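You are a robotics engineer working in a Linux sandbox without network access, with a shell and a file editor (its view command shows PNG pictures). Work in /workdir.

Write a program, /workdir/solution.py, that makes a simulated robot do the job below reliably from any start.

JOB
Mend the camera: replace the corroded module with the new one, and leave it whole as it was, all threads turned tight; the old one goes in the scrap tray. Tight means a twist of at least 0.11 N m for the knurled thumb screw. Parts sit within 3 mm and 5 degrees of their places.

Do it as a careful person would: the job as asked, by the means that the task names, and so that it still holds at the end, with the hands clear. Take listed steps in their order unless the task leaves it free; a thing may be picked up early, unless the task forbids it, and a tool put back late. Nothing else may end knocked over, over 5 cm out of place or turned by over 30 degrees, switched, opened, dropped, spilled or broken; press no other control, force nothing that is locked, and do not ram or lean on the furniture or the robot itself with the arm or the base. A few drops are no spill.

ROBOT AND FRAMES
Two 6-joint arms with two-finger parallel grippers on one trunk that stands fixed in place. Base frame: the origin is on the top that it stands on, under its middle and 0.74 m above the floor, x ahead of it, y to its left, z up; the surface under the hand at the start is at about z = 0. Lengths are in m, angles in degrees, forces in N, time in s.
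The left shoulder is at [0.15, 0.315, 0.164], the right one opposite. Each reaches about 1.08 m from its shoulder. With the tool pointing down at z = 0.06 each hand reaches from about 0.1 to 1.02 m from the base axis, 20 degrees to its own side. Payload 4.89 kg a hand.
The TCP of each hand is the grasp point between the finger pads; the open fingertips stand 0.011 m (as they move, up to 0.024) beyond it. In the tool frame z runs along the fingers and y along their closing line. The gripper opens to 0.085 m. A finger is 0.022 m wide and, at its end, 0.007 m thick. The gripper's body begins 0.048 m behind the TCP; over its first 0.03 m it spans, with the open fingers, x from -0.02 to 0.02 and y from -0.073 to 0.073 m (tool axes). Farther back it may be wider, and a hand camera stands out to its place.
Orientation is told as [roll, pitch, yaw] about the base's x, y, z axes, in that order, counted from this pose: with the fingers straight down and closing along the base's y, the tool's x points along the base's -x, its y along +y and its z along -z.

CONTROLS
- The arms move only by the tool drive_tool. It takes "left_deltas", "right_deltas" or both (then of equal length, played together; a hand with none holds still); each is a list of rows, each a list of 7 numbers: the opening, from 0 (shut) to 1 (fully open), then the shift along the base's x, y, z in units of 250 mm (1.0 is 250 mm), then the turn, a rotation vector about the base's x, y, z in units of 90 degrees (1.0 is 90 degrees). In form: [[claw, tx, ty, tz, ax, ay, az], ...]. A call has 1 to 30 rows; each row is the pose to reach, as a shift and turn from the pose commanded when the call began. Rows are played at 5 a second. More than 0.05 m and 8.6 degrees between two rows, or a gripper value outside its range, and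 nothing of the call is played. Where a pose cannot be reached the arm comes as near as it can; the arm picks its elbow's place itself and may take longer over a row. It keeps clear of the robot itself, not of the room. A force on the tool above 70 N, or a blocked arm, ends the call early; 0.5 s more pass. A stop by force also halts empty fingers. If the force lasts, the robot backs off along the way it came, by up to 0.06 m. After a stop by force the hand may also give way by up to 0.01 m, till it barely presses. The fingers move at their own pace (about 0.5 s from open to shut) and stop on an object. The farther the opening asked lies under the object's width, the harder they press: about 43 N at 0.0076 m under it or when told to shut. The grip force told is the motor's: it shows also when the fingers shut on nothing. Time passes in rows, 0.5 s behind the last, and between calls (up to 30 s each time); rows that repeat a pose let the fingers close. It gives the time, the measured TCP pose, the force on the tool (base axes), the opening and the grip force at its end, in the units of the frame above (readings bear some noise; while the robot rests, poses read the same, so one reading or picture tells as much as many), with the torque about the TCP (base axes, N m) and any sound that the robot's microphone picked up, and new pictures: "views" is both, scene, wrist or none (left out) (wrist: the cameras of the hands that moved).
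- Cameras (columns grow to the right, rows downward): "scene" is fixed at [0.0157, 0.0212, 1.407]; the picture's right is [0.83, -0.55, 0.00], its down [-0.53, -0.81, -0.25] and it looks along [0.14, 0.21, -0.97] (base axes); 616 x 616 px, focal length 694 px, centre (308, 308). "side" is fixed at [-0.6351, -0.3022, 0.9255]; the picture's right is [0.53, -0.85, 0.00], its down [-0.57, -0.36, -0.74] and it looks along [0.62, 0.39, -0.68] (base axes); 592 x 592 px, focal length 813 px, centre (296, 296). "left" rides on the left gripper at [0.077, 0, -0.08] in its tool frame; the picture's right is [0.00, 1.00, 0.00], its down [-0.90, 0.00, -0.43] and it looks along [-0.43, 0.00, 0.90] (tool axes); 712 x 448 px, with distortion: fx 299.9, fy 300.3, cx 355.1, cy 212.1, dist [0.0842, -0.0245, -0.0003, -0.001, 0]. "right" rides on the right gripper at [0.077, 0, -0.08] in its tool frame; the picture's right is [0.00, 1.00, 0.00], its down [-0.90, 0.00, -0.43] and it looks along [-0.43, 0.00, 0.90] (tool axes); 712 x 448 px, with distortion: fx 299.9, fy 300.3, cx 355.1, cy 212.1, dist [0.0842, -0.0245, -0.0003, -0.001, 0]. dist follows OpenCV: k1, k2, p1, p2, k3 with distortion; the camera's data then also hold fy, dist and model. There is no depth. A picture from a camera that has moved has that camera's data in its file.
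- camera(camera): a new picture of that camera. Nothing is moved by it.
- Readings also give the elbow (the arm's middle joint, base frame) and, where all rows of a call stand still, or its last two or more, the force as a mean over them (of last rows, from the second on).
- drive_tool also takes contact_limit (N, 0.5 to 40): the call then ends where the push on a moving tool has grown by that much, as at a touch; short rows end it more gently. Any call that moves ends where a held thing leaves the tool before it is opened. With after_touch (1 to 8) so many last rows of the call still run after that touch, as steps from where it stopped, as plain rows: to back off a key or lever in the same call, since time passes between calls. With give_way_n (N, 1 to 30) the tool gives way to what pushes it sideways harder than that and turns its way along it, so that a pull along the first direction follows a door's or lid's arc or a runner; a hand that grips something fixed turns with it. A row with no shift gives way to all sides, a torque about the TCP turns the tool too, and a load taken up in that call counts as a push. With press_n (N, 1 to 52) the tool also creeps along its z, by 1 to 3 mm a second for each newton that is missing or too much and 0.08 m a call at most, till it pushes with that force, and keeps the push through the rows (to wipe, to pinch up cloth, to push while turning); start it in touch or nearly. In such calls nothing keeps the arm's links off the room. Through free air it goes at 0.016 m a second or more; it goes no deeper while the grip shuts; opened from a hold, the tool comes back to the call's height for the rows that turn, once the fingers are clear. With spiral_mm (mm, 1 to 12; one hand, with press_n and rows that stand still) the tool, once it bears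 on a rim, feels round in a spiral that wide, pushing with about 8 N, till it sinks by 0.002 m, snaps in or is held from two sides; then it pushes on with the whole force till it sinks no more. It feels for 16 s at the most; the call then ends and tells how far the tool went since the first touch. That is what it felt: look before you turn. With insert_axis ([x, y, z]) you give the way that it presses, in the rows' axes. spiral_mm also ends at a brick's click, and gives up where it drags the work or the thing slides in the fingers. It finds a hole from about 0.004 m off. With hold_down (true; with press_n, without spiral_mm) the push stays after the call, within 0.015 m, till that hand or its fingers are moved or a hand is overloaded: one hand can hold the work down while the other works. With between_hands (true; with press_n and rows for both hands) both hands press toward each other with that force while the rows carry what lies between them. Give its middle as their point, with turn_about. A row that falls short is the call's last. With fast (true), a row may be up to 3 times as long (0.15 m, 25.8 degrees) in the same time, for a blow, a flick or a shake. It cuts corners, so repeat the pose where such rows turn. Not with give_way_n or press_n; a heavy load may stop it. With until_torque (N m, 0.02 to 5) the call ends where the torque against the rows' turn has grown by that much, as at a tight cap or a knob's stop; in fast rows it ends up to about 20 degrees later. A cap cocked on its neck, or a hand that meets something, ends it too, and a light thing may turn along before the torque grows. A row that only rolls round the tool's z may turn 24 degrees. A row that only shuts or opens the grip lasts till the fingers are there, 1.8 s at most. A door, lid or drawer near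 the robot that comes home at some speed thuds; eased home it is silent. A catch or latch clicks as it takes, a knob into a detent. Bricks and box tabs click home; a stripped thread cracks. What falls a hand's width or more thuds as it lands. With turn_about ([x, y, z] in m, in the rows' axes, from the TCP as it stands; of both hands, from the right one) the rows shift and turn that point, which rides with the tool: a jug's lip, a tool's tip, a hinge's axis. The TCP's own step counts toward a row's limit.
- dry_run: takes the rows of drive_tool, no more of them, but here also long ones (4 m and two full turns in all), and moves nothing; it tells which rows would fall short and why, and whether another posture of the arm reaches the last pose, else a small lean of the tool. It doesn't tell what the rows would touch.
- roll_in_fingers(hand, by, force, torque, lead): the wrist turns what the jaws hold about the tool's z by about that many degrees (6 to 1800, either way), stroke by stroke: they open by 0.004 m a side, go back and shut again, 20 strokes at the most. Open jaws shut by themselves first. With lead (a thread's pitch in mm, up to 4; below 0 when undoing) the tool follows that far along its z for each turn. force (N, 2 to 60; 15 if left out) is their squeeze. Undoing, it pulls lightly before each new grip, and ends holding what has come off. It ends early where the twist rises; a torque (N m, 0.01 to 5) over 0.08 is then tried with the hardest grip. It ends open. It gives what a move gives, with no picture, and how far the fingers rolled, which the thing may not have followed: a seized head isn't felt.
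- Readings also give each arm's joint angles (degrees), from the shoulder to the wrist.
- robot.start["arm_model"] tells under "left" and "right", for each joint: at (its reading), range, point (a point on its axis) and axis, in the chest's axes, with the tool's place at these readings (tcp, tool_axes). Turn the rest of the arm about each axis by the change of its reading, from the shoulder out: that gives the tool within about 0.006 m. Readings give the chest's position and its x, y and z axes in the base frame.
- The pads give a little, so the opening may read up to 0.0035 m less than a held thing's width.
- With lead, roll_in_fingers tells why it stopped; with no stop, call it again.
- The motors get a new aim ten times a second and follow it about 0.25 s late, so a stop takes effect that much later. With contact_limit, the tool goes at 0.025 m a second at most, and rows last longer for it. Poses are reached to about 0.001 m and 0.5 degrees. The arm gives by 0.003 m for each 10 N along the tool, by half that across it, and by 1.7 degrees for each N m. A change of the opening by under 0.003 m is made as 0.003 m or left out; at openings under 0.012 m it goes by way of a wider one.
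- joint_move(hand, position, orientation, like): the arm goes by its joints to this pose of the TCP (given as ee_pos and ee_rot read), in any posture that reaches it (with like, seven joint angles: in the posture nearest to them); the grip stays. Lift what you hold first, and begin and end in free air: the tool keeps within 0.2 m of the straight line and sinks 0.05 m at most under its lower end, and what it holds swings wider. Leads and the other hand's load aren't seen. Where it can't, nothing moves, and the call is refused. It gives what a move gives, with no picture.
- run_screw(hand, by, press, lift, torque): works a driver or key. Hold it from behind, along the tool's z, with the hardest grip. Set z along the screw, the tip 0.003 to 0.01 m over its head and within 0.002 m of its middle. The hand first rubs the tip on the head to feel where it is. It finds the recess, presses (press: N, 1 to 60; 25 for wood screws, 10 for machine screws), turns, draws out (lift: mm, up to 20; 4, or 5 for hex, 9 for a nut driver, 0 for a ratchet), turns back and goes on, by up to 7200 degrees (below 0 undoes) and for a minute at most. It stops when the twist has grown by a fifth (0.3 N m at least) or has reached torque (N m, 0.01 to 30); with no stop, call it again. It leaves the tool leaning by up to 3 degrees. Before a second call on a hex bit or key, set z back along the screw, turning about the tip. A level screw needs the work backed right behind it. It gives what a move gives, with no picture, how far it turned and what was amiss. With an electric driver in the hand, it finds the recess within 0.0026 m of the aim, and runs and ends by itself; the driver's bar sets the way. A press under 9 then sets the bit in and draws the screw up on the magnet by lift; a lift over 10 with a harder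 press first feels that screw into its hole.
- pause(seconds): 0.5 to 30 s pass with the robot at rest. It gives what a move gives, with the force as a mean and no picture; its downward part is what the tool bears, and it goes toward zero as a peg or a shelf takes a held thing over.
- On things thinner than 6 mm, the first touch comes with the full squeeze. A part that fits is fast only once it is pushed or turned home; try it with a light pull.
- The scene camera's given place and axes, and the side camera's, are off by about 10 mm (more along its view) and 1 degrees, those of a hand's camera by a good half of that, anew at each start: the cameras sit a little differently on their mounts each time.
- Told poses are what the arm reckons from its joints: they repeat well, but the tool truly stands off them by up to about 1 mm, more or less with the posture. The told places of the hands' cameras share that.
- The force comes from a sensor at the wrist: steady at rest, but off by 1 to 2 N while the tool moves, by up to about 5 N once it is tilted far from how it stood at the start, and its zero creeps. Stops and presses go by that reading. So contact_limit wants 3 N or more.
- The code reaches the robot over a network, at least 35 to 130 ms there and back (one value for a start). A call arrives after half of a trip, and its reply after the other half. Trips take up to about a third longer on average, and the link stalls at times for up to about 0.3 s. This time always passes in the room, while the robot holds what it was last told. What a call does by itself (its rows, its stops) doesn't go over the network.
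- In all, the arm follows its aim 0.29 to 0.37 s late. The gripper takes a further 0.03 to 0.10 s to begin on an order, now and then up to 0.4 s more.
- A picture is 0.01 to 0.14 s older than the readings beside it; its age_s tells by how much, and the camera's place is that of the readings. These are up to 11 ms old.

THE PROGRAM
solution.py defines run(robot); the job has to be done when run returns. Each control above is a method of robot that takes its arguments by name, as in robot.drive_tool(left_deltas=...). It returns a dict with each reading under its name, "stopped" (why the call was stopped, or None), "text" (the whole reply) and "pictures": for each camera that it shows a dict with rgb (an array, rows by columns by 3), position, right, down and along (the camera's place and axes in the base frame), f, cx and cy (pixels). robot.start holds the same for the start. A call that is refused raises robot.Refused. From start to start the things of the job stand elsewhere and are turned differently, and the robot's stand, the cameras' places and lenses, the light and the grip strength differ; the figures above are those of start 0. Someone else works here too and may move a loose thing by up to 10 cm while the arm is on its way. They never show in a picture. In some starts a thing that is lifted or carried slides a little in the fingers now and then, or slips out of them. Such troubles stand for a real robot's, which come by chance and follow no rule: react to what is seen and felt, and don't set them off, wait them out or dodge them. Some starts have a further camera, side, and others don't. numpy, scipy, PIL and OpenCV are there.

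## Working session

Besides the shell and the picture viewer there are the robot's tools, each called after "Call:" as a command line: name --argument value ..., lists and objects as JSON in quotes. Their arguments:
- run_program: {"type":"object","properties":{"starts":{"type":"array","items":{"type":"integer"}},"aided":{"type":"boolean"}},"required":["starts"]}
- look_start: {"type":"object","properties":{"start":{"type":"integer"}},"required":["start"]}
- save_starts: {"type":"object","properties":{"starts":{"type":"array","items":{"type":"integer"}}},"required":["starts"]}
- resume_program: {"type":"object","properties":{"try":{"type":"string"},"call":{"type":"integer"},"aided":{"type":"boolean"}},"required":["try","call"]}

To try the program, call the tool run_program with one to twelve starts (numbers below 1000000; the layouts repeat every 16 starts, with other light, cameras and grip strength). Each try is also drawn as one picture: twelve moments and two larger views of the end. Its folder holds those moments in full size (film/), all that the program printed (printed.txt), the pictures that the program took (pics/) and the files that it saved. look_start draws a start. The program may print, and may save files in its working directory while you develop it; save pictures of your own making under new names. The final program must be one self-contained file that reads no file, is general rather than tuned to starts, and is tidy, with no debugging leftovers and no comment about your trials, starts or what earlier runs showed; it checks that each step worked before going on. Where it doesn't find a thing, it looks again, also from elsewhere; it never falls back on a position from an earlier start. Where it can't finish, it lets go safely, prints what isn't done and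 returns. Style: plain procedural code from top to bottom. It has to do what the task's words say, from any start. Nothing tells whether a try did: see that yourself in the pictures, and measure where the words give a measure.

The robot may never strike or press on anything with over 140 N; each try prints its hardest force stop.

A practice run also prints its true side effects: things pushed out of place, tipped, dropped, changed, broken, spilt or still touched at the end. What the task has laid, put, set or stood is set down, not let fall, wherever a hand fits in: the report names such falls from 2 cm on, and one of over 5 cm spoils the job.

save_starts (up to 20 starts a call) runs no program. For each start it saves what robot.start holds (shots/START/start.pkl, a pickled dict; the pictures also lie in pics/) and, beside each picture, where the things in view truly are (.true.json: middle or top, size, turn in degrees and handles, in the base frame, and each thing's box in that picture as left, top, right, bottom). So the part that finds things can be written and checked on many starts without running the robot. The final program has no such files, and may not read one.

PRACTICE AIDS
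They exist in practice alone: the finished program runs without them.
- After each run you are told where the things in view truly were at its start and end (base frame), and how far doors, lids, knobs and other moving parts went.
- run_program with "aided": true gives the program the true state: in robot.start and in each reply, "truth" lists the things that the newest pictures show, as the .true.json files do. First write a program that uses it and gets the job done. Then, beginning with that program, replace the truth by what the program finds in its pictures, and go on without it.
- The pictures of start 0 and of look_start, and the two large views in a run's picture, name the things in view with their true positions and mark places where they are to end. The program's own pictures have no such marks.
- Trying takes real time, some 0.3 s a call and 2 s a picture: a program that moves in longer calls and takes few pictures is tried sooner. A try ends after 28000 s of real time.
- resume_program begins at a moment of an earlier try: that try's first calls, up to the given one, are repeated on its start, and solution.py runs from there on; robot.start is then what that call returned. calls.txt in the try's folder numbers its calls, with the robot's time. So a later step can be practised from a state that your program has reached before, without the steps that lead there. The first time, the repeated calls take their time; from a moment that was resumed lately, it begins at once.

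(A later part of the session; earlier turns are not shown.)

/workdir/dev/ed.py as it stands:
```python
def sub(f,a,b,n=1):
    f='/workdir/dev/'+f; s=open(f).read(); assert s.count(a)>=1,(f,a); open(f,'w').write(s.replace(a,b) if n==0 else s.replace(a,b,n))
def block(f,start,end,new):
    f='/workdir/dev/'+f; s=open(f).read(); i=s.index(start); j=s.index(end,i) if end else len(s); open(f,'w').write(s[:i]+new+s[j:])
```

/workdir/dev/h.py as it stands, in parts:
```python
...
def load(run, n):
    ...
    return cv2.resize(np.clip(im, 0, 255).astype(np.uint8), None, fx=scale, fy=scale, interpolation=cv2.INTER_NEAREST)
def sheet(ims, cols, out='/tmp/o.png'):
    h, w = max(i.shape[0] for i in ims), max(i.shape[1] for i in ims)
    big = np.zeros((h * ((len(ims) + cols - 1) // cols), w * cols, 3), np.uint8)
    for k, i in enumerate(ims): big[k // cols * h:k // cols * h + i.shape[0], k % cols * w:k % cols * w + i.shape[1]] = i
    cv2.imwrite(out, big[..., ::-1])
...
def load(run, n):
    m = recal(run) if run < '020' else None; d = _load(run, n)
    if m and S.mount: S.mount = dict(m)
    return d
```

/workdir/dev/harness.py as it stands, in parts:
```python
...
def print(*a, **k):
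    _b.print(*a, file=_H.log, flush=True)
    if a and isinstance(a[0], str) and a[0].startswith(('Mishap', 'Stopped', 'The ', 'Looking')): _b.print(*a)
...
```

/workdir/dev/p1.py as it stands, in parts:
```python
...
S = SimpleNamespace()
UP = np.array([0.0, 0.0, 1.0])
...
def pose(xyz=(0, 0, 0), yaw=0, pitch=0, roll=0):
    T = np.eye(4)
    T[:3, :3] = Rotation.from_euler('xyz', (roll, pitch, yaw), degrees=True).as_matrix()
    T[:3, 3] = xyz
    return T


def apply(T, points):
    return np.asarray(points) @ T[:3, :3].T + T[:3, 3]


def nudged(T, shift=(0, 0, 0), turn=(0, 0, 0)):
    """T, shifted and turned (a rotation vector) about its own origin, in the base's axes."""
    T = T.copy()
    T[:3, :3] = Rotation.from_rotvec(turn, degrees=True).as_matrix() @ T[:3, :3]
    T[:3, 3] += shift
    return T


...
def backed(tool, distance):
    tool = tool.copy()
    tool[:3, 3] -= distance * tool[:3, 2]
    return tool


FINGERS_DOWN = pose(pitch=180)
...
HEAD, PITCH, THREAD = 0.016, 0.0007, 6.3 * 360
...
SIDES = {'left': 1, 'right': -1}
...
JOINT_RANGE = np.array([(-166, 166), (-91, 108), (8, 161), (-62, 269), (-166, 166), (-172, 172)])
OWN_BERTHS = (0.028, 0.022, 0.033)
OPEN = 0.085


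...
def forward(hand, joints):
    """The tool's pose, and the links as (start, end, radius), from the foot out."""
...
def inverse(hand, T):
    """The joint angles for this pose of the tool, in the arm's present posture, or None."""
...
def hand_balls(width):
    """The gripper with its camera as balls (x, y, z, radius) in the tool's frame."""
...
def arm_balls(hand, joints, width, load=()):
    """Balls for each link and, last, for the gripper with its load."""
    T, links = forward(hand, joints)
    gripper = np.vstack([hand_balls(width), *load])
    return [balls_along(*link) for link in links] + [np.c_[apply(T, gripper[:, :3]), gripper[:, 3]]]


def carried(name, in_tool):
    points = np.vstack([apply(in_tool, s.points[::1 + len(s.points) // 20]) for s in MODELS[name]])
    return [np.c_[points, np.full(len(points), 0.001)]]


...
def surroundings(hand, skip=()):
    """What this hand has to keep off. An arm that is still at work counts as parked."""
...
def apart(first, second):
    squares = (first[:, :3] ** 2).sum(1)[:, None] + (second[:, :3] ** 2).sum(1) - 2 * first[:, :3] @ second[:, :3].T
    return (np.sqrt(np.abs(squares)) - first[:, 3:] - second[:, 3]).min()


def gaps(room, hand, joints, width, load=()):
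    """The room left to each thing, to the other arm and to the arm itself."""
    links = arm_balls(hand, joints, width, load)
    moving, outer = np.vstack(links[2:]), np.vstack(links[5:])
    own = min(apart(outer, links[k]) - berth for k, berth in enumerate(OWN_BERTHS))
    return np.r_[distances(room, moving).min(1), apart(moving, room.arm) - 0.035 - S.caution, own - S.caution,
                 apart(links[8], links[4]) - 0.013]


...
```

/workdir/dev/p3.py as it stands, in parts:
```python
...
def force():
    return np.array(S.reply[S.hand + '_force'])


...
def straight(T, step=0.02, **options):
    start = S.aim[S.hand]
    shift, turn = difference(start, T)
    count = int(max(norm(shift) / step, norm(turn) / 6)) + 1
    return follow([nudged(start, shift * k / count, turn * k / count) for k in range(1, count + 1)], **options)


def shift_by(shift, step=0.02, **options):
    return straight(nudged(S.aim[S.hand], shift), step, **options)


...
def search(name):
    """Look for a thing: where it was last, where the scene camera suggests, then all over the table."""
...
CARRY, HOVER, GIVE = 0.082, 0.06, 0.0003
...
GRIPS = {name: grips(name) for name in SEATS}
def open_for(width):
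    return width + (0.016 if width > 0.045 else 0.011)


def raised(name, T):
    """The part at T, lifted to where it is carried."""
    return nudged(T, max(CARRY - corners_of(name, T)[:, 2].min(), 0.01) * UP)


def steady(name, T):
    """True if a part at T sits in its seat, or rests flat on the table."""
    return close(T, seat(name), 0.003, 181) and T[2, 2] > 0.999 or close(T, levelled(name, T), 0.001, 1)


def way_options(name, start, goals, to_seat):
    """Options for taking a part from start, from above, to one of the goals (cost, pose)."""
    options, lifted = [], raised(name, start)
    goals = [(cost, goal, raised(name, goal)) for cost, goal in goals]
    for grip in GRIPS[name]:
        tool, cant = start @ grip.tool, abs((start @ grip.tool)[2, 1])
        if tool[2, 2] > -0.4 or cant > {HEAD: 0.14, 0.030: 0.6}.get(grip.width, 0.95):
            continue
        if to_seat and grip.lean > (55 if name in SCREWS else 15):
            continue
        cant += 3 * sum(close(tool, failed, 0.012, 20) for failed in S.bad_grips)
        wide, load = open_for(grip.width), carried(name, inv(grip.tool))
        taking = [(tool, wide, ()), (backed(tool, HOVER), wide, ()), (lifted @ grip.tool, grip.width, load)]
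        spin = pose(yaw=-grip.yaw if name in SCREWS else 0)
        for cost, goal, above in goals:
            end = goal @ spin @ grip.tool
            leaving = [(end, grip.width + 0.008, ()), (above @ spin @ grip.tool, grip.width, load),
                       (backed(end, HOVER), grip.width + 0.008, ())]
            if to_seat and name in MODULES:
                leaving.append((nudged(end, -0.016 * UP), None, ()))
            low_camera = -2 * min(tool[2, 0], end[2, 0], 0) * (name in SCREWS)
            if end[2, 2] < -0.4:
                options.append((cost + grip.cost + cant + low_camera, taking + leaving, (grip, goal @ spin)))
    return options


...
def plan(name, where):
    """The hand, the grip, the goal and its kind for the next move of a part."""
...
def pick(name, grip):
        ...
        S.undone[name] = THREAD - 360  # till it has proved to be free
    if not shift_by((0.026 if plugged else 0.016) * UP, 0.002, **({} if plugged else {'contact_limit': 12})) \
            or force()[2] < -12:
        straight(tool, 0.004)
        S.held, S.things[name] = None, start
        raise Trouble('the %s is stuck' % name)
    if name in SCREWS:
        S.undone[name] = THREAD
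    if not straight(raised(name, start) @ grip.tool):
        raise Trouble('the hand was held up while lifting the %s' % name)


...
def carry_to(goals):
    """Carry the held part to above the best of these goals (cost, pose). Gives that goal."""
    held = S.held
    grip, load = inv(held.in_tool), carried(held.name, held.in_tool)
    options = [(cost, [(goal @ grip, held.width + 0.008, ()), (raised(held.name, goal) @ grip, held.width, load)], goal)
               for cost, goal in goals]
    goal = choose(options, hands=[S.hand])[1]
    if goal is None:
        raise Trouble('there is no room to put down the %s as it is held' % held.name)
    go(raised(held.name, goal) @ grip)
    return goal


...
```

```bash
cd /workdir && cat > /tmp/b.py <<'EOF'
import re
exec(open('/workdir/dev/h.py').read())
out, rep, base = pickle.load(open('runs/038_start5/dry3.pkl', 'rb'))
S.reply, S.base, S.caution = rep, base, 0
B = []
for hand, js, w, text in out:
    m = re.search(r"\(row (\d+): the arm would meet the robot's body; short by ([\d.]+) m and ([\d.]+)", text)
    if not m:
        B.append((hand, js[-1], w, 'free' if 'every row' in text else text[:150])); continue
    k = int(m[1]) - 1
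    if k < 10: continue
    f = min(float(m[2]) / 0.004, 2)
    B.append((hand, js[k] + (js[k - 1] - js[k]) * f, w, 'edge'))
from collections import Counter
print(Counter(b[3][:60] for b in B).most_common(5))
pickle.dump((B, rep, base), open('/tmp/edge.pkl', 'wb'))
rows = []
for hand, j, w, kind in B:
    if kind != 'edge': continue
    links = arm_balls(hand, j, w); outer = np.vstack(links[5:])
    g = [apart(outer, links[k]) - b for k, b in enumerate(OWN_BERTHS)]
    k = int(np.argmin(g)); A = links[k]
    dd = norm(outer[:, None, :3] - A[None, :, :3], axis=2) - outer[:, 3:] - A[:, 3]; i = dd.min(1).argmin()
    T = forward(hand, j)[0]
    rows.append((min(g), k, *apply(inv(T), outer[i, :3]) * 1000, outer[i, 2] * 1000))
rows = np.array(rows); print(len(rows), np.percentile(rows[:, 0], (0, 2, 10, 25, 50, 75, 90, 98, 100)) * 1000)
groups = {}
for r in rows: groups.setdefault((int(r[1]), int(round(r[2] / 20) * 20), int(round(abs(r[3]) / 30) * 30), int(round(r[4] / 30) * 30)), []).append(r[0] * 1000)
for k, v in sorted(groups.items()):
    if len(v) > 3: print(k, len(v), np.percentile(v, (0, 25, 50, 75, 100)).round(0))
EOF
python3 /tmp/b.py
```

```text
[('edge', 680), ('free', 27), ('left hand would fall short: row 7, 8, 9, 10, 11, 12, 13, 14,', 20), ('left hand would fall short: row 8, 9, 10, 11, 12, 13, 14, 15', 12), ('left hand would fall short: row 9, 10, 11, 12, 13, 14, 15, 1', 7)]
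680 [-19.405 -15.99  -11.267  -4.977   0.986  10.099  19.16   29.072  40.327]
(0, 0, 0, 30) 57 [-18.  -1.   6.  17.  40.]
(0, 0, 30, -30) 22 [-1. 16. 19. 28. 33.]
(0, 0, 30, 30) 172 [-18.  -0.   8.  16.  32.]
(0, 0, 60, -60) 5 [20. 21. 27. 29. 30.]
(0, 80, 0, -90) 7 [-15.  -9.  -7.  -3.   9.]
(1, 0, 0, 30) 5 [-14.   1.   5.  13.  13.]
(1, 0, 30, -30) 5 [-6. -2.  8. 10. 11.]
(1, 0, 30, 30) 16 [-12.  -5.   2.   4.  20.]
(1, 0, 60, -60) 60 [-15.  -2.   5.  10.  29.]
(1, 80, 0, -90) 91 [-19. -13. -10.  -5.  14.]
(2, -80, 90, -240) 9 [-3. -2.  8. 17. 25.]
(2, -60, 90, -240) 8 [-5. -4. -3. -2.  6.]
(2, -40, 120, -240) 4 [-5. -4. -4. -3.  0.]
(2, -20, 120, -240) 5 [-5. -3. -2. -1.  1.]
(2, 0, 30, -30) 13 [-7.  4.  6. 10. 19.]
(2, 0, 30, 30) 29 [-16.  -5.  -1.   2.  19.]
(2, 0, 60, -60) 47 [-4. -1.  3.  9. 17.]
(2, 0, 60, -30) 6 [ 2.  4.  6.  7. 14.]
(2, 20, 120, -240) 4 [-3. -2. -2. -0.  1.]
(2, 40, 120, -240) 10 [-6. -4. -4. -2. -1.]
(2, 60, 90, -240) 13 [-5. -4. -4. -1. 15.]
(2, 80, 0, -90) 59 [-13. -10.  -8.  -0.  19.]
(2, 80, 90, -240) 8 [-4. -2.  7. 17. 36.]
(2, 100, 60, -240) 4 [-4. -4. -4. -4. -3.]
```

```bash
cd /workdir && cat > /tmp/c.py <<'EOF'
exec(open('/workdir/dev/h.py').read())
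B, S.reply, S.base = pickle.load(open('/tmp/edge.pkl', 'rb')); S.caution = 0
import matplotlib; matplotlib.use('Agg'); import matplotlib.pyplot as plt
rows = []
for hand, j, w, kind in B:
    if kind != 'edge': continue
    links = arm_balls(hand, j, w); outer = np.vstack(links[5:])
    g = [apart(outer, links[k]) - b for k, b in enumerate(OWN_BERTHS)]
    k = int(np.argmin(g)); A = links[k]
    dd = norm(outer[:, None, :3] - A[None, :, :3], axis=2) - outer[:, 3:] - A[:, 3]; i = dd.min(1).argmin()
    T = forward(hand, j)[0]; p = outer[i, :3] - S.base[hand] * (1, 1, 0); t = T[:3, 3] - S.base[hand] * (1, 1, 0)
    toward = -np.r_[p[:2], 0] / norm(p[:2]); loc = T[:3, :3].T @ toward
    if k == 0: rows.append((min(g) * 1000, p[2], np.degrees(np.arctan2(p[1], p[0])), w, *loc, norm(p[:2]) - outer[i, 3], norm(t[:2]), t[2]))
rows = np.array(rows)
fig, ax = plt.subplots(2, 4, figsize=(18, 9))
for a, k, n in zip(ax.ravel(), range(1, 7), ['z', 'azim', 'w', 'x', 'y', 'zdir']): a.scatter(rows[:, k], rows[:, 0], s=8); a.set_title(n)
ax[1, 2].scatter(rows[:, 7], rows[:, 1], s=8, c=rows[:, 3]); ax[1, 3].scatter(rows[:, 8], rows[:, 9], s=8, c=rows[:, 3])
plt.tight_layout(); plt.savefig('/tmp/o.png', dpi=70)
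EOF
python3 /tmp/c.py
```

```text
Traceback (most recent call last):
  File "/tmp/c.py", line 3, in <module>
    import matplotlib; matplotlib.use('Agg'); import matplotlib.pyplot as plt
    ^^^^^^^^^^^^^^^^^
ModuleNotFoundError: No module named 'matplotlib'
```

View /tmp/o.png

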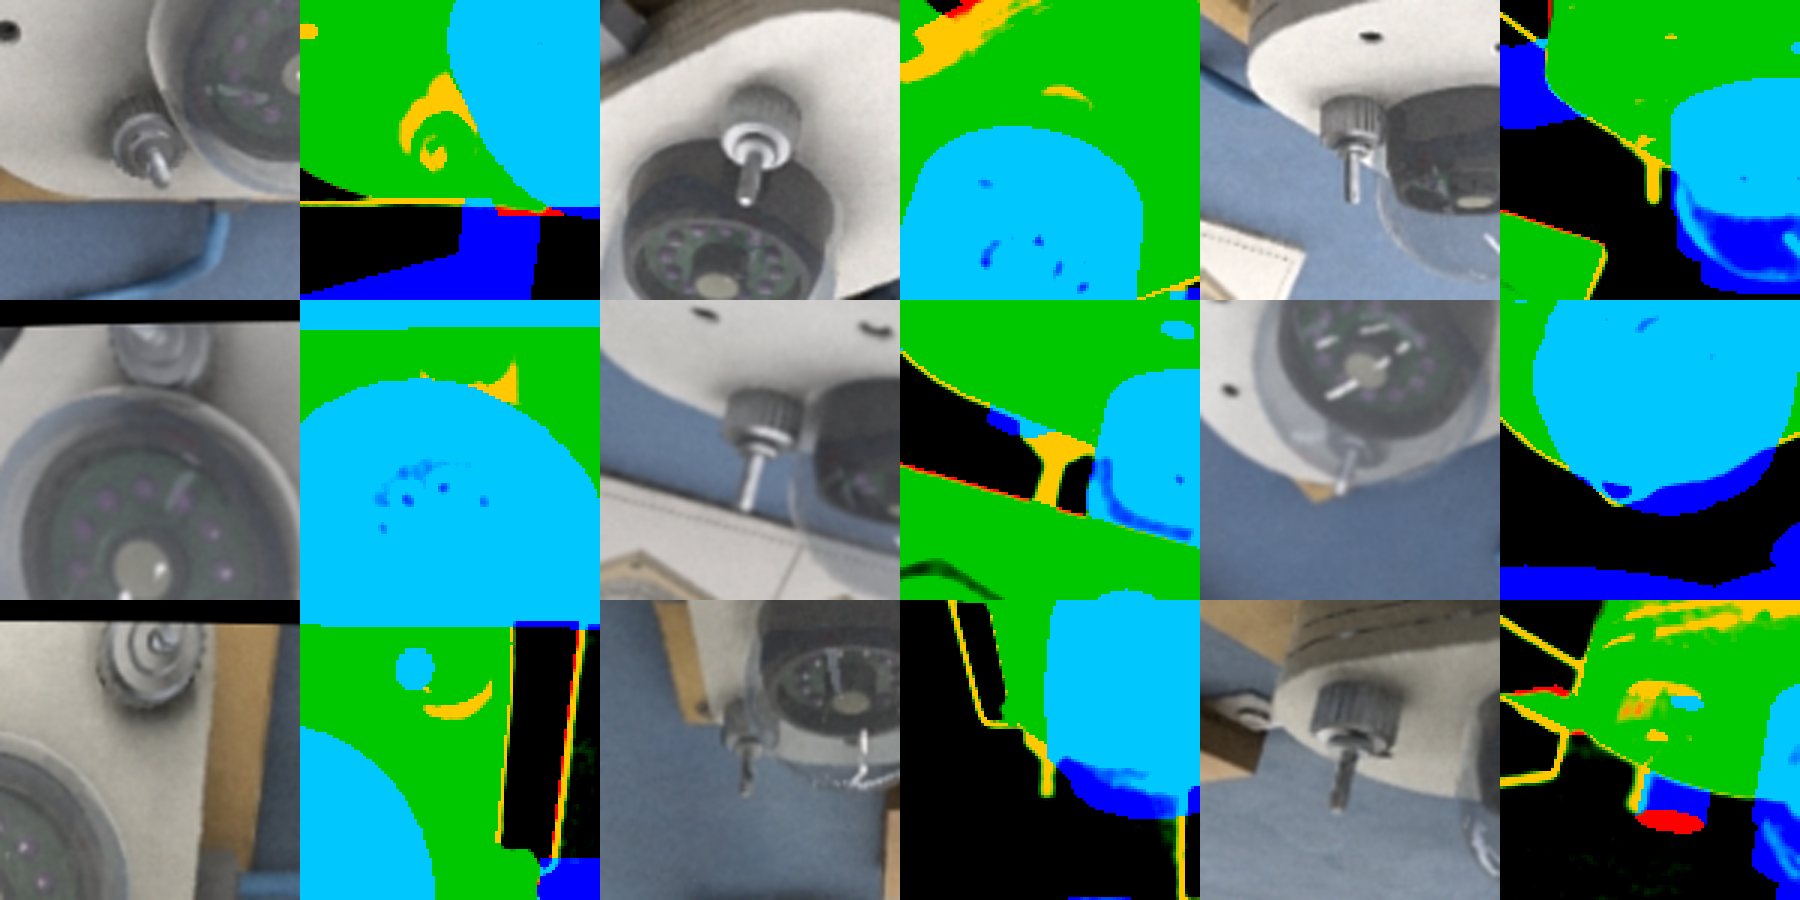

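```bash
cd /workdir && cat > /tmp/c.py <<'EOF'
exec(open('/workdir/dev/h.py').read())
B, S.reply, S.base = pickle.load(open('/tmp/edge.pkl', 'rb')); S.caution = 0
for W in (None, 0.085, 0.06, 0.04, 0.01):
    rows = []
    for hand, j, w, kind in B:
        if kind != 'edge': continue
        links = arm_balls(hand, j, W or w); outer = np.vstack(links[5:])
        g = [apart(outer, links[k]) - b for k, b in enumerate(OWN_BERTHS)]
        k = int(np.argmin(g)); A = links[k]
        dd = norm(outer[:, None, :3] - A[None, :, :3], axis=2) - outer[:, 3:] - A[:, 3]; i = dd.min(1).argmin()
        T = forward(hand, j)[0]
        rows.append((min(g) * 1000, k, w, *apply(inv(T), outer[i, :3]) * 1000, outer[i, 2] * 1000))
    rows = np.array(rows); print(W, np.percentile(rows[:, 0], (0, 2, 10, 25, 50, 75, 90, 98, 100)).round(0), [rows[rows[:, 2] == w, 0].mean().round(0) for w in (0.02, 0.03, 0.045, 0.055)])
    if W == 0.085:
        groups = {}
        for r in rows: groups.setdefault((int(r[1]), int(round(r[3] / 20) * 20), int(round(abs(r[4]) / 30) * 30), int(round(r[5] / 30) * 30)), []).append(r[0])
        for k, v in sorted(groups.items()):
            if len(v) > 5: print('   ', k, len(v), np.percentile(v, (0, 25, 50, 75, 100)).round(0))
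EOF
python3 /tmp/c.py
```

```text
None [-19. -16. -11.  -5.   1.  10.  19.  29.  40.] [np.float64(5.0), np.float64(4.0), np.float64(2.0), np.float64(0.0)]
0.085 [-22. -16. -11.  -7.  -1.   8.  14.  18.  20.] [np.float64(1.0), np.float64(1.0), np.float64(1.0), np.float64(-0.0)]
    (0, 0, 60, -30) 6 [-6. 10. 12. 14. 16.]
    (0, 0, 60, 0) 240 [-22.   5.  11.  14.  20.]
    (0, 80, 0, -90) 8 [-15.  -9.  -5.   2.  10.]
    (1, 0, 60, -60) 49 [-21. -10.  -4.   0.  13.]
    (1, 0, 60, -30) 15 [-16.  -7.  -2.   0.   2.]
    (1, 0, 60, 0) 48 [-14.  -8.  -5.  -1.   4.]
    (1, 80, 0, -90) 94 [-19. -13.  -9.  -4.  14.]
    (2, -60, 90, -240) 8 [-5. -4. -3. -2.  6.]
    (2, 0, 60, -60) 49 [-9. -7. -2.  2.  7.]
    (2, 0, 60, -30) 14 [-2. -1.  0.  3.  5.]
    (2, 0, 60, 0) 32 [-4.  1.  3.  4.  4.]
    (2, 40, 120, -240) 10 [-6. -4. -4. -2. -1.]
    (2, 60, 90, -240) 13 [-5. -4. -4. -1. 15.]
    (2, 80, 0, -90) 54 [-13. -10.  -9.  -2.  15.]
0.06 [-22. -16. -11.  -6.   0.   8.  15.  20.  26.] [np.float64(2.0), np.float64(2.0), np.float64(1.0), np.float64(0.0)]
0.04 [-21. -17. -11.  -5.   1.  10.  18.  26.  32.] [np.float64(3.0), np.float64(3.0), np.float64(3.0), np.float64(1.0)]
0.01 [-23. -17. -11.  -4.   3.  14.  26.  37.  45.] [np.float64(6.0), np.float64(7.0), np.float64(6.0), np.float64(4.0)]
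```

```bash
cd /workdir && cat > /tmp/c2.py <<'EOF'
exec(open('/workdir/dev/h.py').read())
B, S.reply, S.base = pickle.load(open('/tmp/edge.pkl', 'rb')); S.caution = 0
E = [b for b in B if b[3] == 'edge']
Ts, L = zip(*[forward(h, j) for h, j, w, k in E]); Ts = np.array(Ts)
base = np.array([S.base[h] for h, *_ in E]); aside = np.array([(l[1][1] - l[1][0]) / 0.15 for l in L]); elbow = np.array([l[4][0] for l in L])
def seg(P, A, Bb):
    d = Bb - A; t = np.clip(((P - A[:, None]) * d[:, None]).sum(2) / (d * d).sum(1)[:, None], 0, 1)
    return norm(P - A[:, None] - t[..., None] * d[:, None], axis=2)
def model(x):
    body, wr, H = x[:9], x[9:12], x[12:].reshape(-1, 4)
    H = np.vstack([H, H * (1, -1, 1, 1)])
    P = np.einsum('nij,kj->nki', Ts[:, :3, :3], H[:, :3]) + Ts[:, None, :3, 3]; R = np.tile(H[:, 3], (len(P), 1))
    W = np.array([[np.linspace(l[k][0], l[k][1], 6) for k in (5, 6, 7)] for l in L]).reshape(len(P), -1, 3)
    P = np.concatenate([P, W], 1); R = np.c_[R, np.tile(np.repeat(wr, 6), (len(P), 1))]
    up = (elbow - base) / 0.425
    D = [seg(P, base + body[0] * UP, base + 0 * UP) - body[1], seg(P, base + body[2] * aside, base + body[3] * aside) - body[4],
         seg(P, base + body[5] * aside + body[6] * up, elbow + body[5] * aside) - body[7]]
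    return np.array(D) - R
x0 = np.r_[-0.12, 0.09, 0, 0.15, 0.084, 0.138, 0, 0.087, 0, 0.045, 0.045, 0.041, np.ravel([(0, 0.045, 0.003, 0.012), (0, 0.05, -0.03, 0.016), (0, 0.055, -0.06, 0.016), (0, 0.01, -0.1, 0.04), (0.083, 0, -0.094, 0.012), (-0.038, 0, -0.095, 0.02), (0.008, 0.045, 0.008, 0.005), (-0.008, 0.045, 0.008, 0.005)])]
W0 = np.array([[np.linspace(l[k][0], l[k][1], 6) for k in (5, 6, 7)] for l in L]).reshape(len(Ts), -1, 3)
def model(x):
    body, wr, H = x[:9], x[9:12], x[12:].reshape(-1, 4)
    H = np.vstack([H, H * (1, -1, 1, 1)])
    P = np.einsum('nij,kj->nki', Ts[:, :3, :3], H[:, :3]) + Ts[:, None, :3, 3]; R = np.r_[H[:, 3], np.repeat(wr, 6)]
    P = np.concatenate([P, W0], 1); up = (elbow - base) / 0.425
    D = [seg(P, base + body[0] * UP, base + body[8] * UP) - body[1], seg(P, base + body[2] * aside, base + body[3] * aside) - body[4],
         seg(P, base + body[5] * aside + body[6] * up, elbow + body[5] * aside) - body[7]]
    return np.array(D) - R
f = lambda x: np.r_[model(x).min((0, 2)) * 1000, (x - x0) * 30]
best = None
rng = np.random.default_rng(0)
for t in range(6):
    r = least_squares(f, (x0 if best is None else best.x) + rng.normal(0, 0.006, len(x0)) * (t > 0), loss='soft_l1', x_scale=0.01, max_nfev=60)
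    if best is None or r.cost < best.cost: best = r
x = best.x; print((x[:12] * 1000).round(0)); print((x[12:].reshape(-1, 4) * 1000).round(0)); res = f(x)[:len(E)]
print(np.percentile(res, (0, 2, 10, 25, 50, 75, 90, 98, 100)).round(1))
D = model(x); from collections import Counter
K = (len(x) - 12) // 4
c = Counter((int(a), int(b % K if b < 2 * K else 100 + (b - 2 * K) // 6)) for a, b in [np.unravel_index(D[:, n].argmin(), D[:, n].shape) for n in range(len(E))]); print(sorted(c.items()))
for n in np.argsort(-np.abs(res))[:14]:
    a, b = np.unravel_index(D[:, n].argmin(), D[:, n].shape); print('%.0f' % res[n], a, b, E[n][1].round(0), (Ts[n][:3, 3] - base[n] * (1, 1, 0)).round(3))
EOF
OMP_NUM_THREADS=1 python3 /tmp/c2.py
```

```text
[-112.   94.   -4.  152.   70.  136.   -9.   82.    9.   53.   35.   42.]
[[   5.   47.   -3.    2.]
 [  13.   74.  -36.    1.]
 [  -1.   59.  -48.   19.]
 [  -1.    4. -103.   41.]
 [  80.  -10.  -90.   11.]
 [ -34.    5.  -91.   24.]
 [  10.   47.   11.    3.]
 [  -4.   44.   -2.   17.]]
[-30.2 -17.1  -9.1  -2.1  -0.    2.4   6.6   8.6  10. ]
[((0, 1), 10), ((0, 2), 2), ((0, 4), 24), ((0, 6), 241), ((0, 7), 116), ((0, 100), 72), ((1, 4), 1), ((2, 1), 28), ((2, 2), 53), ((2, 4), 63), ((2, 5), 2), ((2, 6), 47), ((2, 7), 21)]
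-30 0 7 [ 54. -29. 151.  91. 120. 140.] [ 0.05  -0.091  0.095]
-28 0 15 [ -8.  -6. 146.  89. 120. 132.] [0.105 0.    0.076]
-25 0 7 [-34.   0. 144.  83. 128. 161.] [0.085 0.076 0.091]
-23 0 14 [-17.  -7. 146.  89. 113.  54.] [0.11  0.009 0.073]
-23 0 7 [  5. -17. 149.  95. 120. 106.] [ 0.12  -0.023  0.082]
-23 0 14 [-60.   4. 156. 112. 129.   1.] [0.027 0.085 0.019]
-22 0 14 [-86.   6. 145.  86. 131. 107.] [-0.016 -0.114  0.076]
-22 0 6 [-50. -18. 150.  95. 116.  62.] [0.094 0.069 0.074]
-21 0 7 [-20.  10. 150. 103. 119. 162.] [0.09  0.016 0.016]
-21 0 15 [ 70. -22. 151.  96. 130. 135.] [0.064 0.112 0.102]
-21 0 14 [-46.   2. 141.  80. 126. -26.] [0.074 0.089 0.097]
-20 0 6 [-91.  15. 146.  91. 100. -27.] [0.09  0.052 0.028]
-18 0 14 [ 62.  -4. 142.  79. 128. -20.] [ 0.07  -0.098  0.112]
-18 0 6 [-41. -10. 144.  82. 127. -26.] [ 0.084 -0.088  0.113]
```

```bash
cd /workdir && cat > /tmp/c3.py <<'EOF'
exec(open('/workdir/dev/h.py').read())
B, S.reply, S.base = pickle.load(open('/tmp/edge.pkl', 'rb')); S.caution = 0
rows = []
for hand, j, w, kind in B:
    if kind != 'edge': continue
    links = arm_balls(hand, j, 0.085); outer = np.vstack(links[5:])
    g = [apart(outer, links[k]) - b for k, b in enumerate(OWN_BERTHS)]
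    k = int(np.argmin(g)); A = links[k]
    dd = norm(outer[:, None, :3] - A[None, :, :3], axis=2) - outer[:, 3:] - A[:, 3]; i = dd.min(1).argmin()
    p = outer[i, :3] - S.base[hand] * (1, 1, 0)
    if k == 0 and outer[i, 3] < 0.008: rows.append((norm(p[:2]) - outer[i, 3], p[2], np.degrees(np.arctan2(p[1], p[0])), SIDES[hand], min(g[1:])))
rows = np.array(rows)
im = np.full((900, 1400, 3), 255, np.uint8)
for r, z, a, s, g in rows:
    c = (255, 0, 0) if s > 0 else (0, 0, 255)
    cv2.circle(im, (int(r * 4000), int(850 - z * 4000)), 3, c, -1)
    if z < 0.09: cv2.circle(im, (int(750 + r * 3500 * np.cos(np.radians(a))), int(450 - r * 3500 * np.sin(np.radians(a)))), 3, (int(z * 2800), 150, 0), -1)
for r in (0.08, 0.09, 0.1, 0.11): cv2.line(im, (int(r * 4000), 0), (int(r * 4000), 900), (200, 200, 200)); cv2.circle(im, (750, 450), int(r * 3500), (200, 200, 200))
for z in (0, 0.05, 0.1, 0.15): cv2.line(im, (0, int(850 - z * 4000)), (600, int(850 - z * 4000)), (200, 200, 200))
cv2.imwrite('/tmp/o.png', im)
EOF
python3 /tmp/c3.py
```

```text
(no output)
```

View /tmp/o.png

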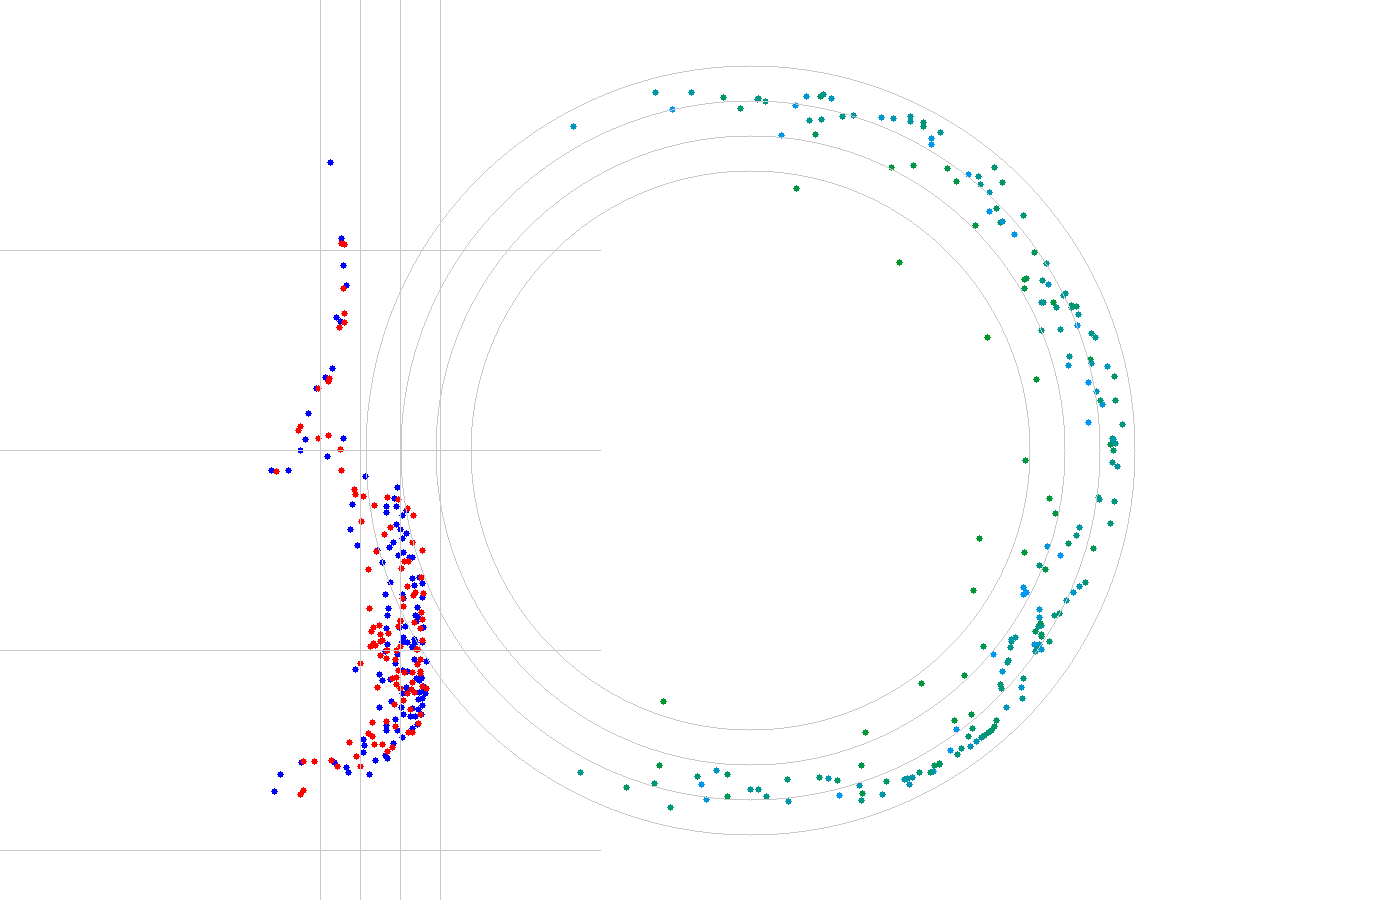

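```bash
cd /workdir && cat > /tmp/c4.py <<'EOF'
exec(open('/workdir/dev/h.py').read())
B, S.reply, S.base = pickle.load(open('/tmp/edge.pkl', 'rb')); S.caution = 0
E = [b for b in B if b[3] == 'edge']
Ts, L = zip(*[forward(h, j) for h, j, w, k in E]); Ts = np.array(Ts)
base = np.array([S.base[h] for h, *_ in E]); aside = np.array([(l[1][1] - l[1][0]) / 0.15 for l in L]); elbow = np.array([l[4][0] for l in L])
def seg(P, A, Bb):
    d = Bb - A; t = np.clip(((P - A[:, None]) * d[:, None]).sum(2) / (d * d).sum(1)[:, None], 0, 1)
    return norm(P - A[:, None] - t[..., None] * d[:, None], axis=2)
def cyl(P, A, axis, lo, hi, r):
    d = P - A[:, None]; h = (d * axis[:, None]).sum(2); q = norm(d - h[..., None] * axis[:, None], axis=2) - r; v = np.maximum(lo - h, h - hi)
    return np.hypot(np.maximum(q, 0), np.maximum(v, 0)) + np.minimum(np.maximum(q, v), 0)
H0 = hand_balls(0.085); H0 = H0[H0[:, 0] < 0.05]
W0 = np.array([[np.linspace(l[k][0], l[k][1], 6) for k in (5, 6, 7)] for l in L]).reshape(len(Ts), -1, 3)
UPs = np.tile(UP, (len(Ts), 1))
names = 'fl_lo fl_hi fl_r fl_m col_lo col_r sh0 sh1 sh_r ua_off ua_0 ua_r w5 w6 w7'.split()
x0 = np.r_[0.045, 0.07, 0.076, 0.026, -0.03, 0.086, 0, 0.15, 0.084, 0.138, 0, 0.087, 0.045, 0.045, 0.041, np.ravel([(0.083, 0.012, -0.08, 0.008), (0.09, 0.012, -0.1, 0.008), (0.07, 0.012, -0.11, 0.008)])]
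def model(x):
    C = x[15:].reshape(-1, 4); H = np.vstack([C, C * (1, -1, 1, 1), H0])
    P = np.einsum('nij,kj->nki', Ts[:, :3, :3], H[:, :3]) + Ts[:, None, :3, 3]; R = np.r_[H[:, 3], np.repeat(x[12:15], 6)]
    P = np.concatenate([P, W0], 1); up = (elbow - base) / 0.425
    D = [cyl(P, base * (1, 1, 0), UPs, x[0], x[1], x[2]) - x[3], seg(P, base + x[4] * UP, base) - x[5], seg(P, base + x[6] * aside, base + x[7] * aside) - x[8],
         seg(P, base + x[9] * aside + x[10] * up, elbow + x[9] * aside) - x[11]]
    return np.array(D) - R, np.vstack([H, np.c_[np.zeros((18, 3)), np.repeat((5, 6, 7), 6)]])
f = lambda x: np.r_[model(x)[0].min((0, 2)) * 1000, (x - x0) * 60]
best = None
rng = np.random.default_rng(0)
for t in range(4):
    r = least_squares(f, (x0 if best is None else best.x) + rng.normal(0, 0.004, len(x0)) * (t > 0), loss='soft_l1', x_scale=0.01, max_nfev=30)
    if best is None or r.cost < best.cost: best = r
x = best.x; print(dict(zip(names, (x[:15] * 1000).round(0).tolist()))); print((x[15:].reshape(-1, 4) * 1000).round(0)); res = f(x)[:len(E)]
print(np.percentile(res, (0, 2, 10, 25, 50, 75, 90, 98, 100)).round(1))
D, H = model(x); G = {}
for n in range(len(E)):
    a, b = np.unravel_index(D[:, n].argmin(), D[:, n].shape); G.setdefault((int(a), 'cam' if b < 6 else 'wrist%d' % H[b, 3] if H[b, 3] > 1 else 'z%d' % (round(H[b, 2] / 0.03) * 30)), []).append(res[n])
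for k, v in sorted(G.items()): print(k, len(v), np.percentile(v, (0, 10, 50, 90, 100)).round(0))
EOF
OMP_NUM_THREADS=1 python3 /tmp/c4.py
```

```text
{'fl_lo': 29.0, 'fl_hi': 84.0, 'fl_r': 111.0, 'fl_m': -8.0, 'col_lo': -9.0, 'col_r': 89.0, 'sh0': 0.0, 'sh1': 150.0, 'sh_r': 69.0, 'ua_off': 139.0, 'ua_0': 12.0, 'ua_r': 94.0, 'w5': 47.0, 'w6': 34.0, 'w7': 41.0}
[[  43.   24.  -65.    1.]
 [  96.   13. -115.    2.]
 [  88.   11. -101.    5.]]
[-12.3  -8.6  -4.5  -1.8   0.    1.7   3.3   5.3   9.3]
(0, 'z-30') 30 [-8. -4. -1.  1.  4.]
(0, 'z-60') 2 [-3. -3. -3. -3. -3.]
(0, 'z0') 280 [-12.  -6.   0.   3.   9.]
(1, 'cam') 6 [0. 0. 1. 4. 4.]
(1, 'z-30') 9 [-5. -3. -1.  3.  3.]
(1, 'z-60') 2 [-2. -1.  0.  2.  2.]
(1, 'z0') 38 [-6. -3.  0.  1.  3.]
(2, 'cam') 1 [3. 3. 3. 3. 3.]
(2, 'z-30') 1 [-2. -2. -2. -2. -2.]
(2, 'z-60') 2 [-6. -6. -4. -2. -2.]
(2, 'z0') 3 [0. 0. 0. 2. 3.]
(3, 'cam') 71 [-3. -1. -0.  1.  4.]
(3, 'wrist5') 57 [-2. -1. -0.  1.  3.]
(3, 'wrist6') 10 [-1. -1.  0.  1.  1.]
(3, 'z-30') 26 [-3. -1.  1.  5.  6.]
(3, 'z-60') 91 [-8. -5. -2.  3.  5.]
(3, 'z-90') 2 [-3. -2. -0.  2.  2.]
(3, 'z0') 49 [-11.  -8.   2.   6.   8.]
```

```bash
cd /workdir && cat > /tmp/c5.py <<'EOF'
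exec(open('/workdir/dev/h.py').read())
B, S.reply, S.base = pickle.load(open('/tmp/edge.pkl', 'rb')); S.caution = 0
E = [b for b in B if b[3] == 'edge']
def report(FL, berths, extra=()):
    G = {}
    for hand, j, w, kind in E:
        links = arm_balls(hand, j, 0.085, [np.array(extra)] if len(extra) else ()); fl = FL + np.r_[S.base[hand], 0]
        own = [fl] + links[:3]; best = (9,)
        for a, (A, b) in enumerate(zip(own, (0, *berths))):
            for k in range(5, 9):
                dd = norm(links[k][:, None, :3] - A[None, :, :3], axis=2) - links[k][:, 3:] - A[:, 3] - b
                i = dd.min(1).argmin()
                if dd.min() < best[0]:
                    p = apply(inv(forward(hand, j)[0]), links[k][i, :3])
                    best = (dd.min(), a, 'w%d' % k if k < 8 else 'cam' if p[0] > 0.04 else 'z%d' % (round(p[2] / 0.03) * 30))
        G.setdefault(best[1:], []).append(best[0] * 1000)
    print(np.percentile(sum(G.values(), []), (0, 2, 10, 25, 50, 75, 90, 98, 100)).round(1))
    for k, v in sorted(G.items()):
        if len(v) > 2: print('  ', k, len(v), np.percentile(v, (0, 10, 50, 90, 100)).round(0))
ring = lambda R, z, r: np.array([(*apply(pose(yaw=t), (R, 0, z - 0.164)), r) for t in range(0, 360, 15)])
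report(ring(0.075, 0.054, 0.032), (0.028, 0.022, 0.033))
report(ring(0.075, 0.054, 0.032), (0.026, 0.012, 0.037), [(0.093, y, -0.112, 0.008) for y in (-0.01, 0.01)])
EOF
OMP_NUM_THREADS=1 python3 /tmp/c5.py
```

```text
[-22.2 -16.4 -11.7  -7.8  -3.5  -0.1   2.8   4.4   8.4]
   (0, 'z-30') 16 [-11.  -7.  -3.   0.   3.]
   (0, 'z0') 248 [-14.  -9.  -1.   4.   8.]
   (1, 'cam') 5 [-15. -13.  -9.  -5.  -4.]
   (1, 'z0') 37 [-22. -15.  -6.  -3.   1.]
   (2, 'cam') 76 [-19. -17. -11.  -5.   1.]
   (2, 'z-30') 15 [-16.  -9.  -2.   2.   2.]
   (2, 'z-60') 39 [-21. -16.  -7.   0.   2.]
   (2, 'z0') 48 [-14. -12.  -5.   1.   4.]
   (3, 'cam') 44 [-13. -11.  -9.  -2.   1.]
   (3, 'w6') 59 [-6. -5. -4. -1.  1.]
   (3, 'z-30') 13 [-2. -1. -0.  4.  5.]
   (3, 'z-60') 45 [-9. -8. -2.  4.  4.]
   (3, 'z0') 32 [-4. -2.  3.  4.  4.]
[-20.2 -14.4 -11.1  -8.   -4.2  -0.8   1.6   4.4   8.4]
   (0, 'z-30') 17 [-11.  -6.  -3.   0.   3.]
   (0, 'z0') 251 [-14.  -9.  -1.   4.   8.]
   (1, 'cam') 15 [-13. -10.  -9.  -6.  -5.]
   (1, 'z-30') 3 [-4. -2.  3.  4.  4.]
   (1, 'z0') 47 [-20. -13.  -3.   1.   5.]
   (2, 'cam') 3 [-8. -8. -7. -4. -4.]
   (2, 'z-60') 4 [-11.  -9.  -6.  -3.  -3.]
   (2, 'z0') 7 [-4. -4. -2. -1.  1.]
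   (3, 'cam') 89 [-17. -15. -10.  -5.   3.]
   (3, 'w6') 67 [-10.  -8.  -7.  -4.   1.]
   (3, 'z-30') 27 [-8. -6. -4. -1.  1.]
   (3, 'z-60') 92 [-13. -12.  -6.  -1.   4.]
   (3, 'z0') 55 [-8. -6. -1.  0.  1.]
```

```bash
cd /workdir && cat > /tmp/c6.py <<'EOF'
exec(open('/workdir/dev/h.py').read())
B, S.reply, S.base = pickle.load(open('/tmp/edge.pkl', 'rb')); S.caution = 0
ring = lambda R, z, r: np.array([(*apply(pose(yaw=t), (R, 0, z - 0.164)), r) for t in range(0, 360, 15)])
for p, r, w in (((0.1747,-0.4702,0.0384), (-0.1,45,-16.8), 0.042), ((0.1745,-0.4691,0.0377), (-0.1,45,-17.3), 0.051), ((0.194,-0.4316,0.0511), (-29,42,-48.4), 0.0245), ((0.2258, -0.2703, 0.0598), (0.1, -0.3, -44.9), 0.066), ((0.2248, -0.2697, 0.0592), (0.0, 0.0, 134.6), 0.066)):
    T = pose(p, *r[::-1]) @ FINGERS_DOWN; j = inverse('right', T)
    for W in (w, 0.085):
        links = arm_balls('right', j, W); outer = np.vstack(links[5:])
        print(W, j.round(0), np.round([apart(outer, A) - b for A, b in zip([ring(0.075, 0.054, 0.032) + np.r_[S.base['right'], 0]] + links[:3], (0, *OWN_BERTHS))], 4) * 1000, round(apart(links[8], links[4]) - 0.013, 3))
EOF
python3 /tmp/c6.py
```

```text
0.042 [-47.  -7. 149. 102. 111. -22.] [ 4.  17.8 18.2 40.9] 0.062
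0.085 [-47.  -7. 149. 102. 111. -22.] [10.2 22.9 18.2 37.8] 0.062
0.051 [-47.  -7. 149. 102. 110. -22.] [ 5.8 19.  17.1 40. ] 0.063
0.085 [-47.  -7. 149. 102. 110. -22.] [10.6 22.3 17.1 37.6] 0.063
0.0245 [-32.  -3. 145.  94. 107.  13.] [ 0.4 16.9 22.9 23. ] 0.086
0.085 [-32.  -3. 145.  94. 107.  13.] [ 6.9 20.1 22.9 23. ] 0.086
0.066 [  5. -38. 158. 121.  90.  50.] [61.2 23.2 22.7  2.1] 0.111
0.085 [  5. -38. 158. 121.  90.  50.] [56.2 23.2 22.7  2.1] 0.111
0.066 [   5.  -37.  158.  121.   90. -129.] [60.9 23.1 22.7  2.1] 0.112
0.085 [   5.  -37.  158.  121.   90. -129.] [55.8 23.1 22.7  2.1] 0.112
```

```bash
cd /workdir && cat > /tmp/e.py <<'EOF'
exec(open('/workdir/dev/ed.py').read())
sub('p1.py', "OWN_BERTHS = (0.028, 0.022, 0.033)\n", "OWN_BERTHS = (0.028, 0.022, 0.033)\nFLANGE = np.array([(*apply(pose(yaw=turn), (0.075, 0, -0.11)), 0.036) for turn in range(0, 360, 15)])\n")
sub('p1.py', """    own = min(apart(outer, links[k]) - berth for k, berth in enumerate(OWN_BERTHS))
""", """    own = min(apart(links[8][:len(links[8]) - sum(map(len, load))], FLANGE + (*S.base[hand], 0)),
              *(apart(outer, links[k]) - berth for k, berth in enumerate(OWN_BERTHS)))
""")
sub('p3.py', """def steady(name, T):""", '''def lift_of(name, T):
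    """The shift by which a part at T is lifted. It leads away from the foot of an arm that stands close by."""
    away = min(((T[:3, 3] - base) * (1, 1, 0) for base in S.base.values()), key=norm)
    return (raised(name, T) - T)[:3, 3] + away * max(0.155 / norm(away) - 1, 0) * (T[2, 3] < 0.03)


def steady(name, T):''')
sub('p3.py', "    options, lifted = [], raised(name, start)\n", "    options, lift = [], lift_of(name, start)\n")
sub('p3.py', """        taking = [(tool, wide, ()), (backed(tool, HOVER), wide, ()), (lifted @ grip.tool, grip.width, load)]
""", """        taking = [(tool, wide, ()), (backed(tool, HOVER), wide, ()), (nudged(tool, lift), grip.width, load)]
        taking += [(nudged(tool, share * lift), grip.width, ()) for share in (0.2, 0.45) if lift[:2].any()]
""")
sub('p3.py', """    if not shift_by((0.026 if plugged else 0.016) * UP, 0.002, **({} if plugged else {'contact_limit': 12})) \\
            or force()[2] < -12:
""", """    lift, limit = lift_of(name, start), {} if plugged else {'contact_limit': 12}
    if not shift_by((0.026 if plugged else 0.016) * lift / lift[2], 0.002, **limit) or force()[2] < -12:
""")
sub('p3.py', "    if not straight(raised(name, start) @ grip.tool):", "    if not straight(nudged(tool, lift)):")
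sub('p3.py', """    options = [(cost, [(goal @ grip, held.width + 0.008, ()), (raised(held.name, goal) @ grip, held.width, load)], goal)
               for cost, goal in goals]
""", """    options = [(cost, [(nudged(goal @ grip, 0.005 * UP), held.width + 0.008, ()),
                       (raised(held.name, goal) @ grip, held.width, load)], goal) for cost, goal in goals]
""")
EOF
python3 /tmp/e.py; cat > /tmp/d.py <<'EOF'
exec(open('/workdir/dev/h.py').read())
from collections import Counter
def why(name, hand):
    start = S.things[name]; room = surroundings(hand, (name,)); names = [n for n in S.things if n != name] + ['arm', 'own', 'own2']; lift = lift_of(name, start); C = Counter(); best = []
    for grip in GRIPS[name]:
        tool, cant = start @ grip.tool, abs((start @ grip.tool)[2, 1])
        if tool[2, 2] > -0.4 or cant > {HEAD: 0.14, 0.030: 0.6}.get(grip.width, 0.95): continue
        wide, load = open_for(grip.width), carried(name, inv(grip.tool)); worst = (1, '')
        for k, (T, w, l) in enumerate([(tool, wide, ()), (backed(tool, HOVER), wide, ()), (nudged(tool, lift), grip.width, load)] + [(nudged(tool, s * lift), grip.width, ()) for s in (0.2, 0.45)]):
            j = inverse(hand, T)
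            if j is None: worst = (-1, 'ik%d' % k); break
            g = gaps(room, hand, j, w, l); worst = min(worst, (round(float(g.min()), 4), names[g.argmin()] + str(k)))
        C[worst[1] if worst[0] < 0 else 'ok'] += 1; best.append((*worst, grip.width, grip.lean, grip.yaw))
    print(hand, C, sorted(best)[::-1][:8])
for run_, n in (('037_start72', 24), ('037_start72', 30), ('037_start77', 43)):
    d = load(run_, n); S.caution = 0; S.bad_grips = []; S.dead_ends = {'left': [], 'right': []}
    for hand in S.hands: why('new module', hand)
    try: t = time.time(); r = plan('new module', 'seat'); print(r[0], r[1].lean, r[1].width, r[3], time.time() - t)
    except Trouble as e: print(e)
EOF
OMP_NUM_THREADS=1 python3 /tmp/d.py
```

```text
right Counter({'ik0': 83, 'own0': 23, 'table0': 7, 'ok': 4, 'board1': 1}) [(0.0034, 'own3', 0.042, 90, 240), (0.0029, 'own3', 0.042, 90, 210), (0.0028, 'own3', 0.042, 90, 225), (0.0028, 'own3', 0.042, 90, 225), (-0.0029, 'own0', 0.013, 90, 225), (-0.0029, 'own0', 0.013, 90, 225), (-0.003, 'own0', 0.013, 75, 225), (-0.003, 'own0', 0.013, 75, 225)]
left Counter({'arm0': 55, 'ik0': 23, 'arm1': 9, 'arm3': 7, 'ik2': 4, 'board0': 4, 'ik1': 4, 'table0': 4, 'arm4': 2, 'arm2': 2, 'board1': 2, 'leaflet1': 2}) [(-0.0027, 'table0', 0.013, 60, 225), (-0.0027, 'table0', 0.013, 60, 225), (-0.0041, 'arm0', 0.013, 60, 210), (-0.0041, 'arm0', 0.013, 60, 210), (-0.0041, 'arm0', 0.013, 45, 210), (-0.0048, 'leaflet1', 0.013, 45, 225), (-0.0048, 'leaflet1', 0.013, 45, 225), (-0.0061, 'board0', 0.013, 45, 210)]
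right 90 0.042 stage 2.7022767066955566
right Counter({'ik0': 81, 'own0': 25, 'table0': 7, 'ok': 4, 'board1': 1}) [(0.0043, 'own3', 0.042, 90, 240), (0.0037, 'own3', 0.042, 90, 225), (0.0037, 'own3', 0.042, 90, 225), (0.0037, 'own3', 0.042, 90, 210), (-0.0028, 'own0', 0.013, 75, 225), (-0.0028, 'own0', 0.013, 75, 225), (-0.0029, 'own0', 0.013, 90, 225), (-0.0029, 'own0', 0.013, 90, 225)]
left Counter({'arm0': 55, 'ik0': 23, 'arm1': 9, 'board0': 6, 'ik2': 4, 'arm3': 4, 'arm4': 4, 'ik1': 4, 'table0': 4, 'board1': 3, 'leaflet1': 2}) [(-0.0015, 'arm0', 0.013, 45, 210), (-0.0022, 'arm0', 0.013, 60, 210), (-0.0022, 'arm0', 0.013, 60, 210), (-0.0027, 'table0', 0.013, 60, 225), (-0.0027, 'table0', 0.013, 60, 225), (-0.0044, 'leaflet1', 0.013, 45, 225), (-0.0044, 'leaflet1', 0.013, 45, 225), (-0.0057, 'arm0', 0.013, 75, 210)]
right 90 0.042 stage 2.806581735610962
left Counter({'ik0': 51, 'table0': 21, 'own0': 15, 'own2': 8, 'ok': 7, 'own3': 6, 'ik2': 5, 'stand1': 4, 'ik1': 1}) [(0.0044, 'table0', 0.013, 30, 90), (0.0019, 'own0', 0.013, 45, 90), (0.0018, 'table0', 0.013, 45, 105), (0.0018, 'table0', 0.013, 45, 75), (0.0015, 'table0', 0.013, 75, 120), (0.0006, 'table0', 0.013, 30, 105), (0.0, 'own0', 0.013, 45, 75), (-0.0001, 'table0', 0.013, 90, 135)]
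right Counter({'stand1': 30, 'ik0': 30, 'arm0': 26, 'stand2': 13, 'arm1': 11, 'ok': 3, 'leaflet1': 2, 'table0': 1, 'ik2': 1, 'stand3': 1}) [(0.005, 'table0', 0.013, 75, 105), (0.0044, 'stand1', 0.013, 60, 90), (0.002, 'arm0', 0.03, 55, 90), (-0.0003, 'stand2', 0.013, 90, 120), (-0.001, 'stand2', 0.013, 60, 105), (-0.0013, 'stand2', 0.013, 60, 60), (-0.0027, 'table0', 0.013, 60, 45), (-0.0036, 'arm0', 0.013, 75, 90)]
left 45 0.013 stage 1.3368127346038818
```

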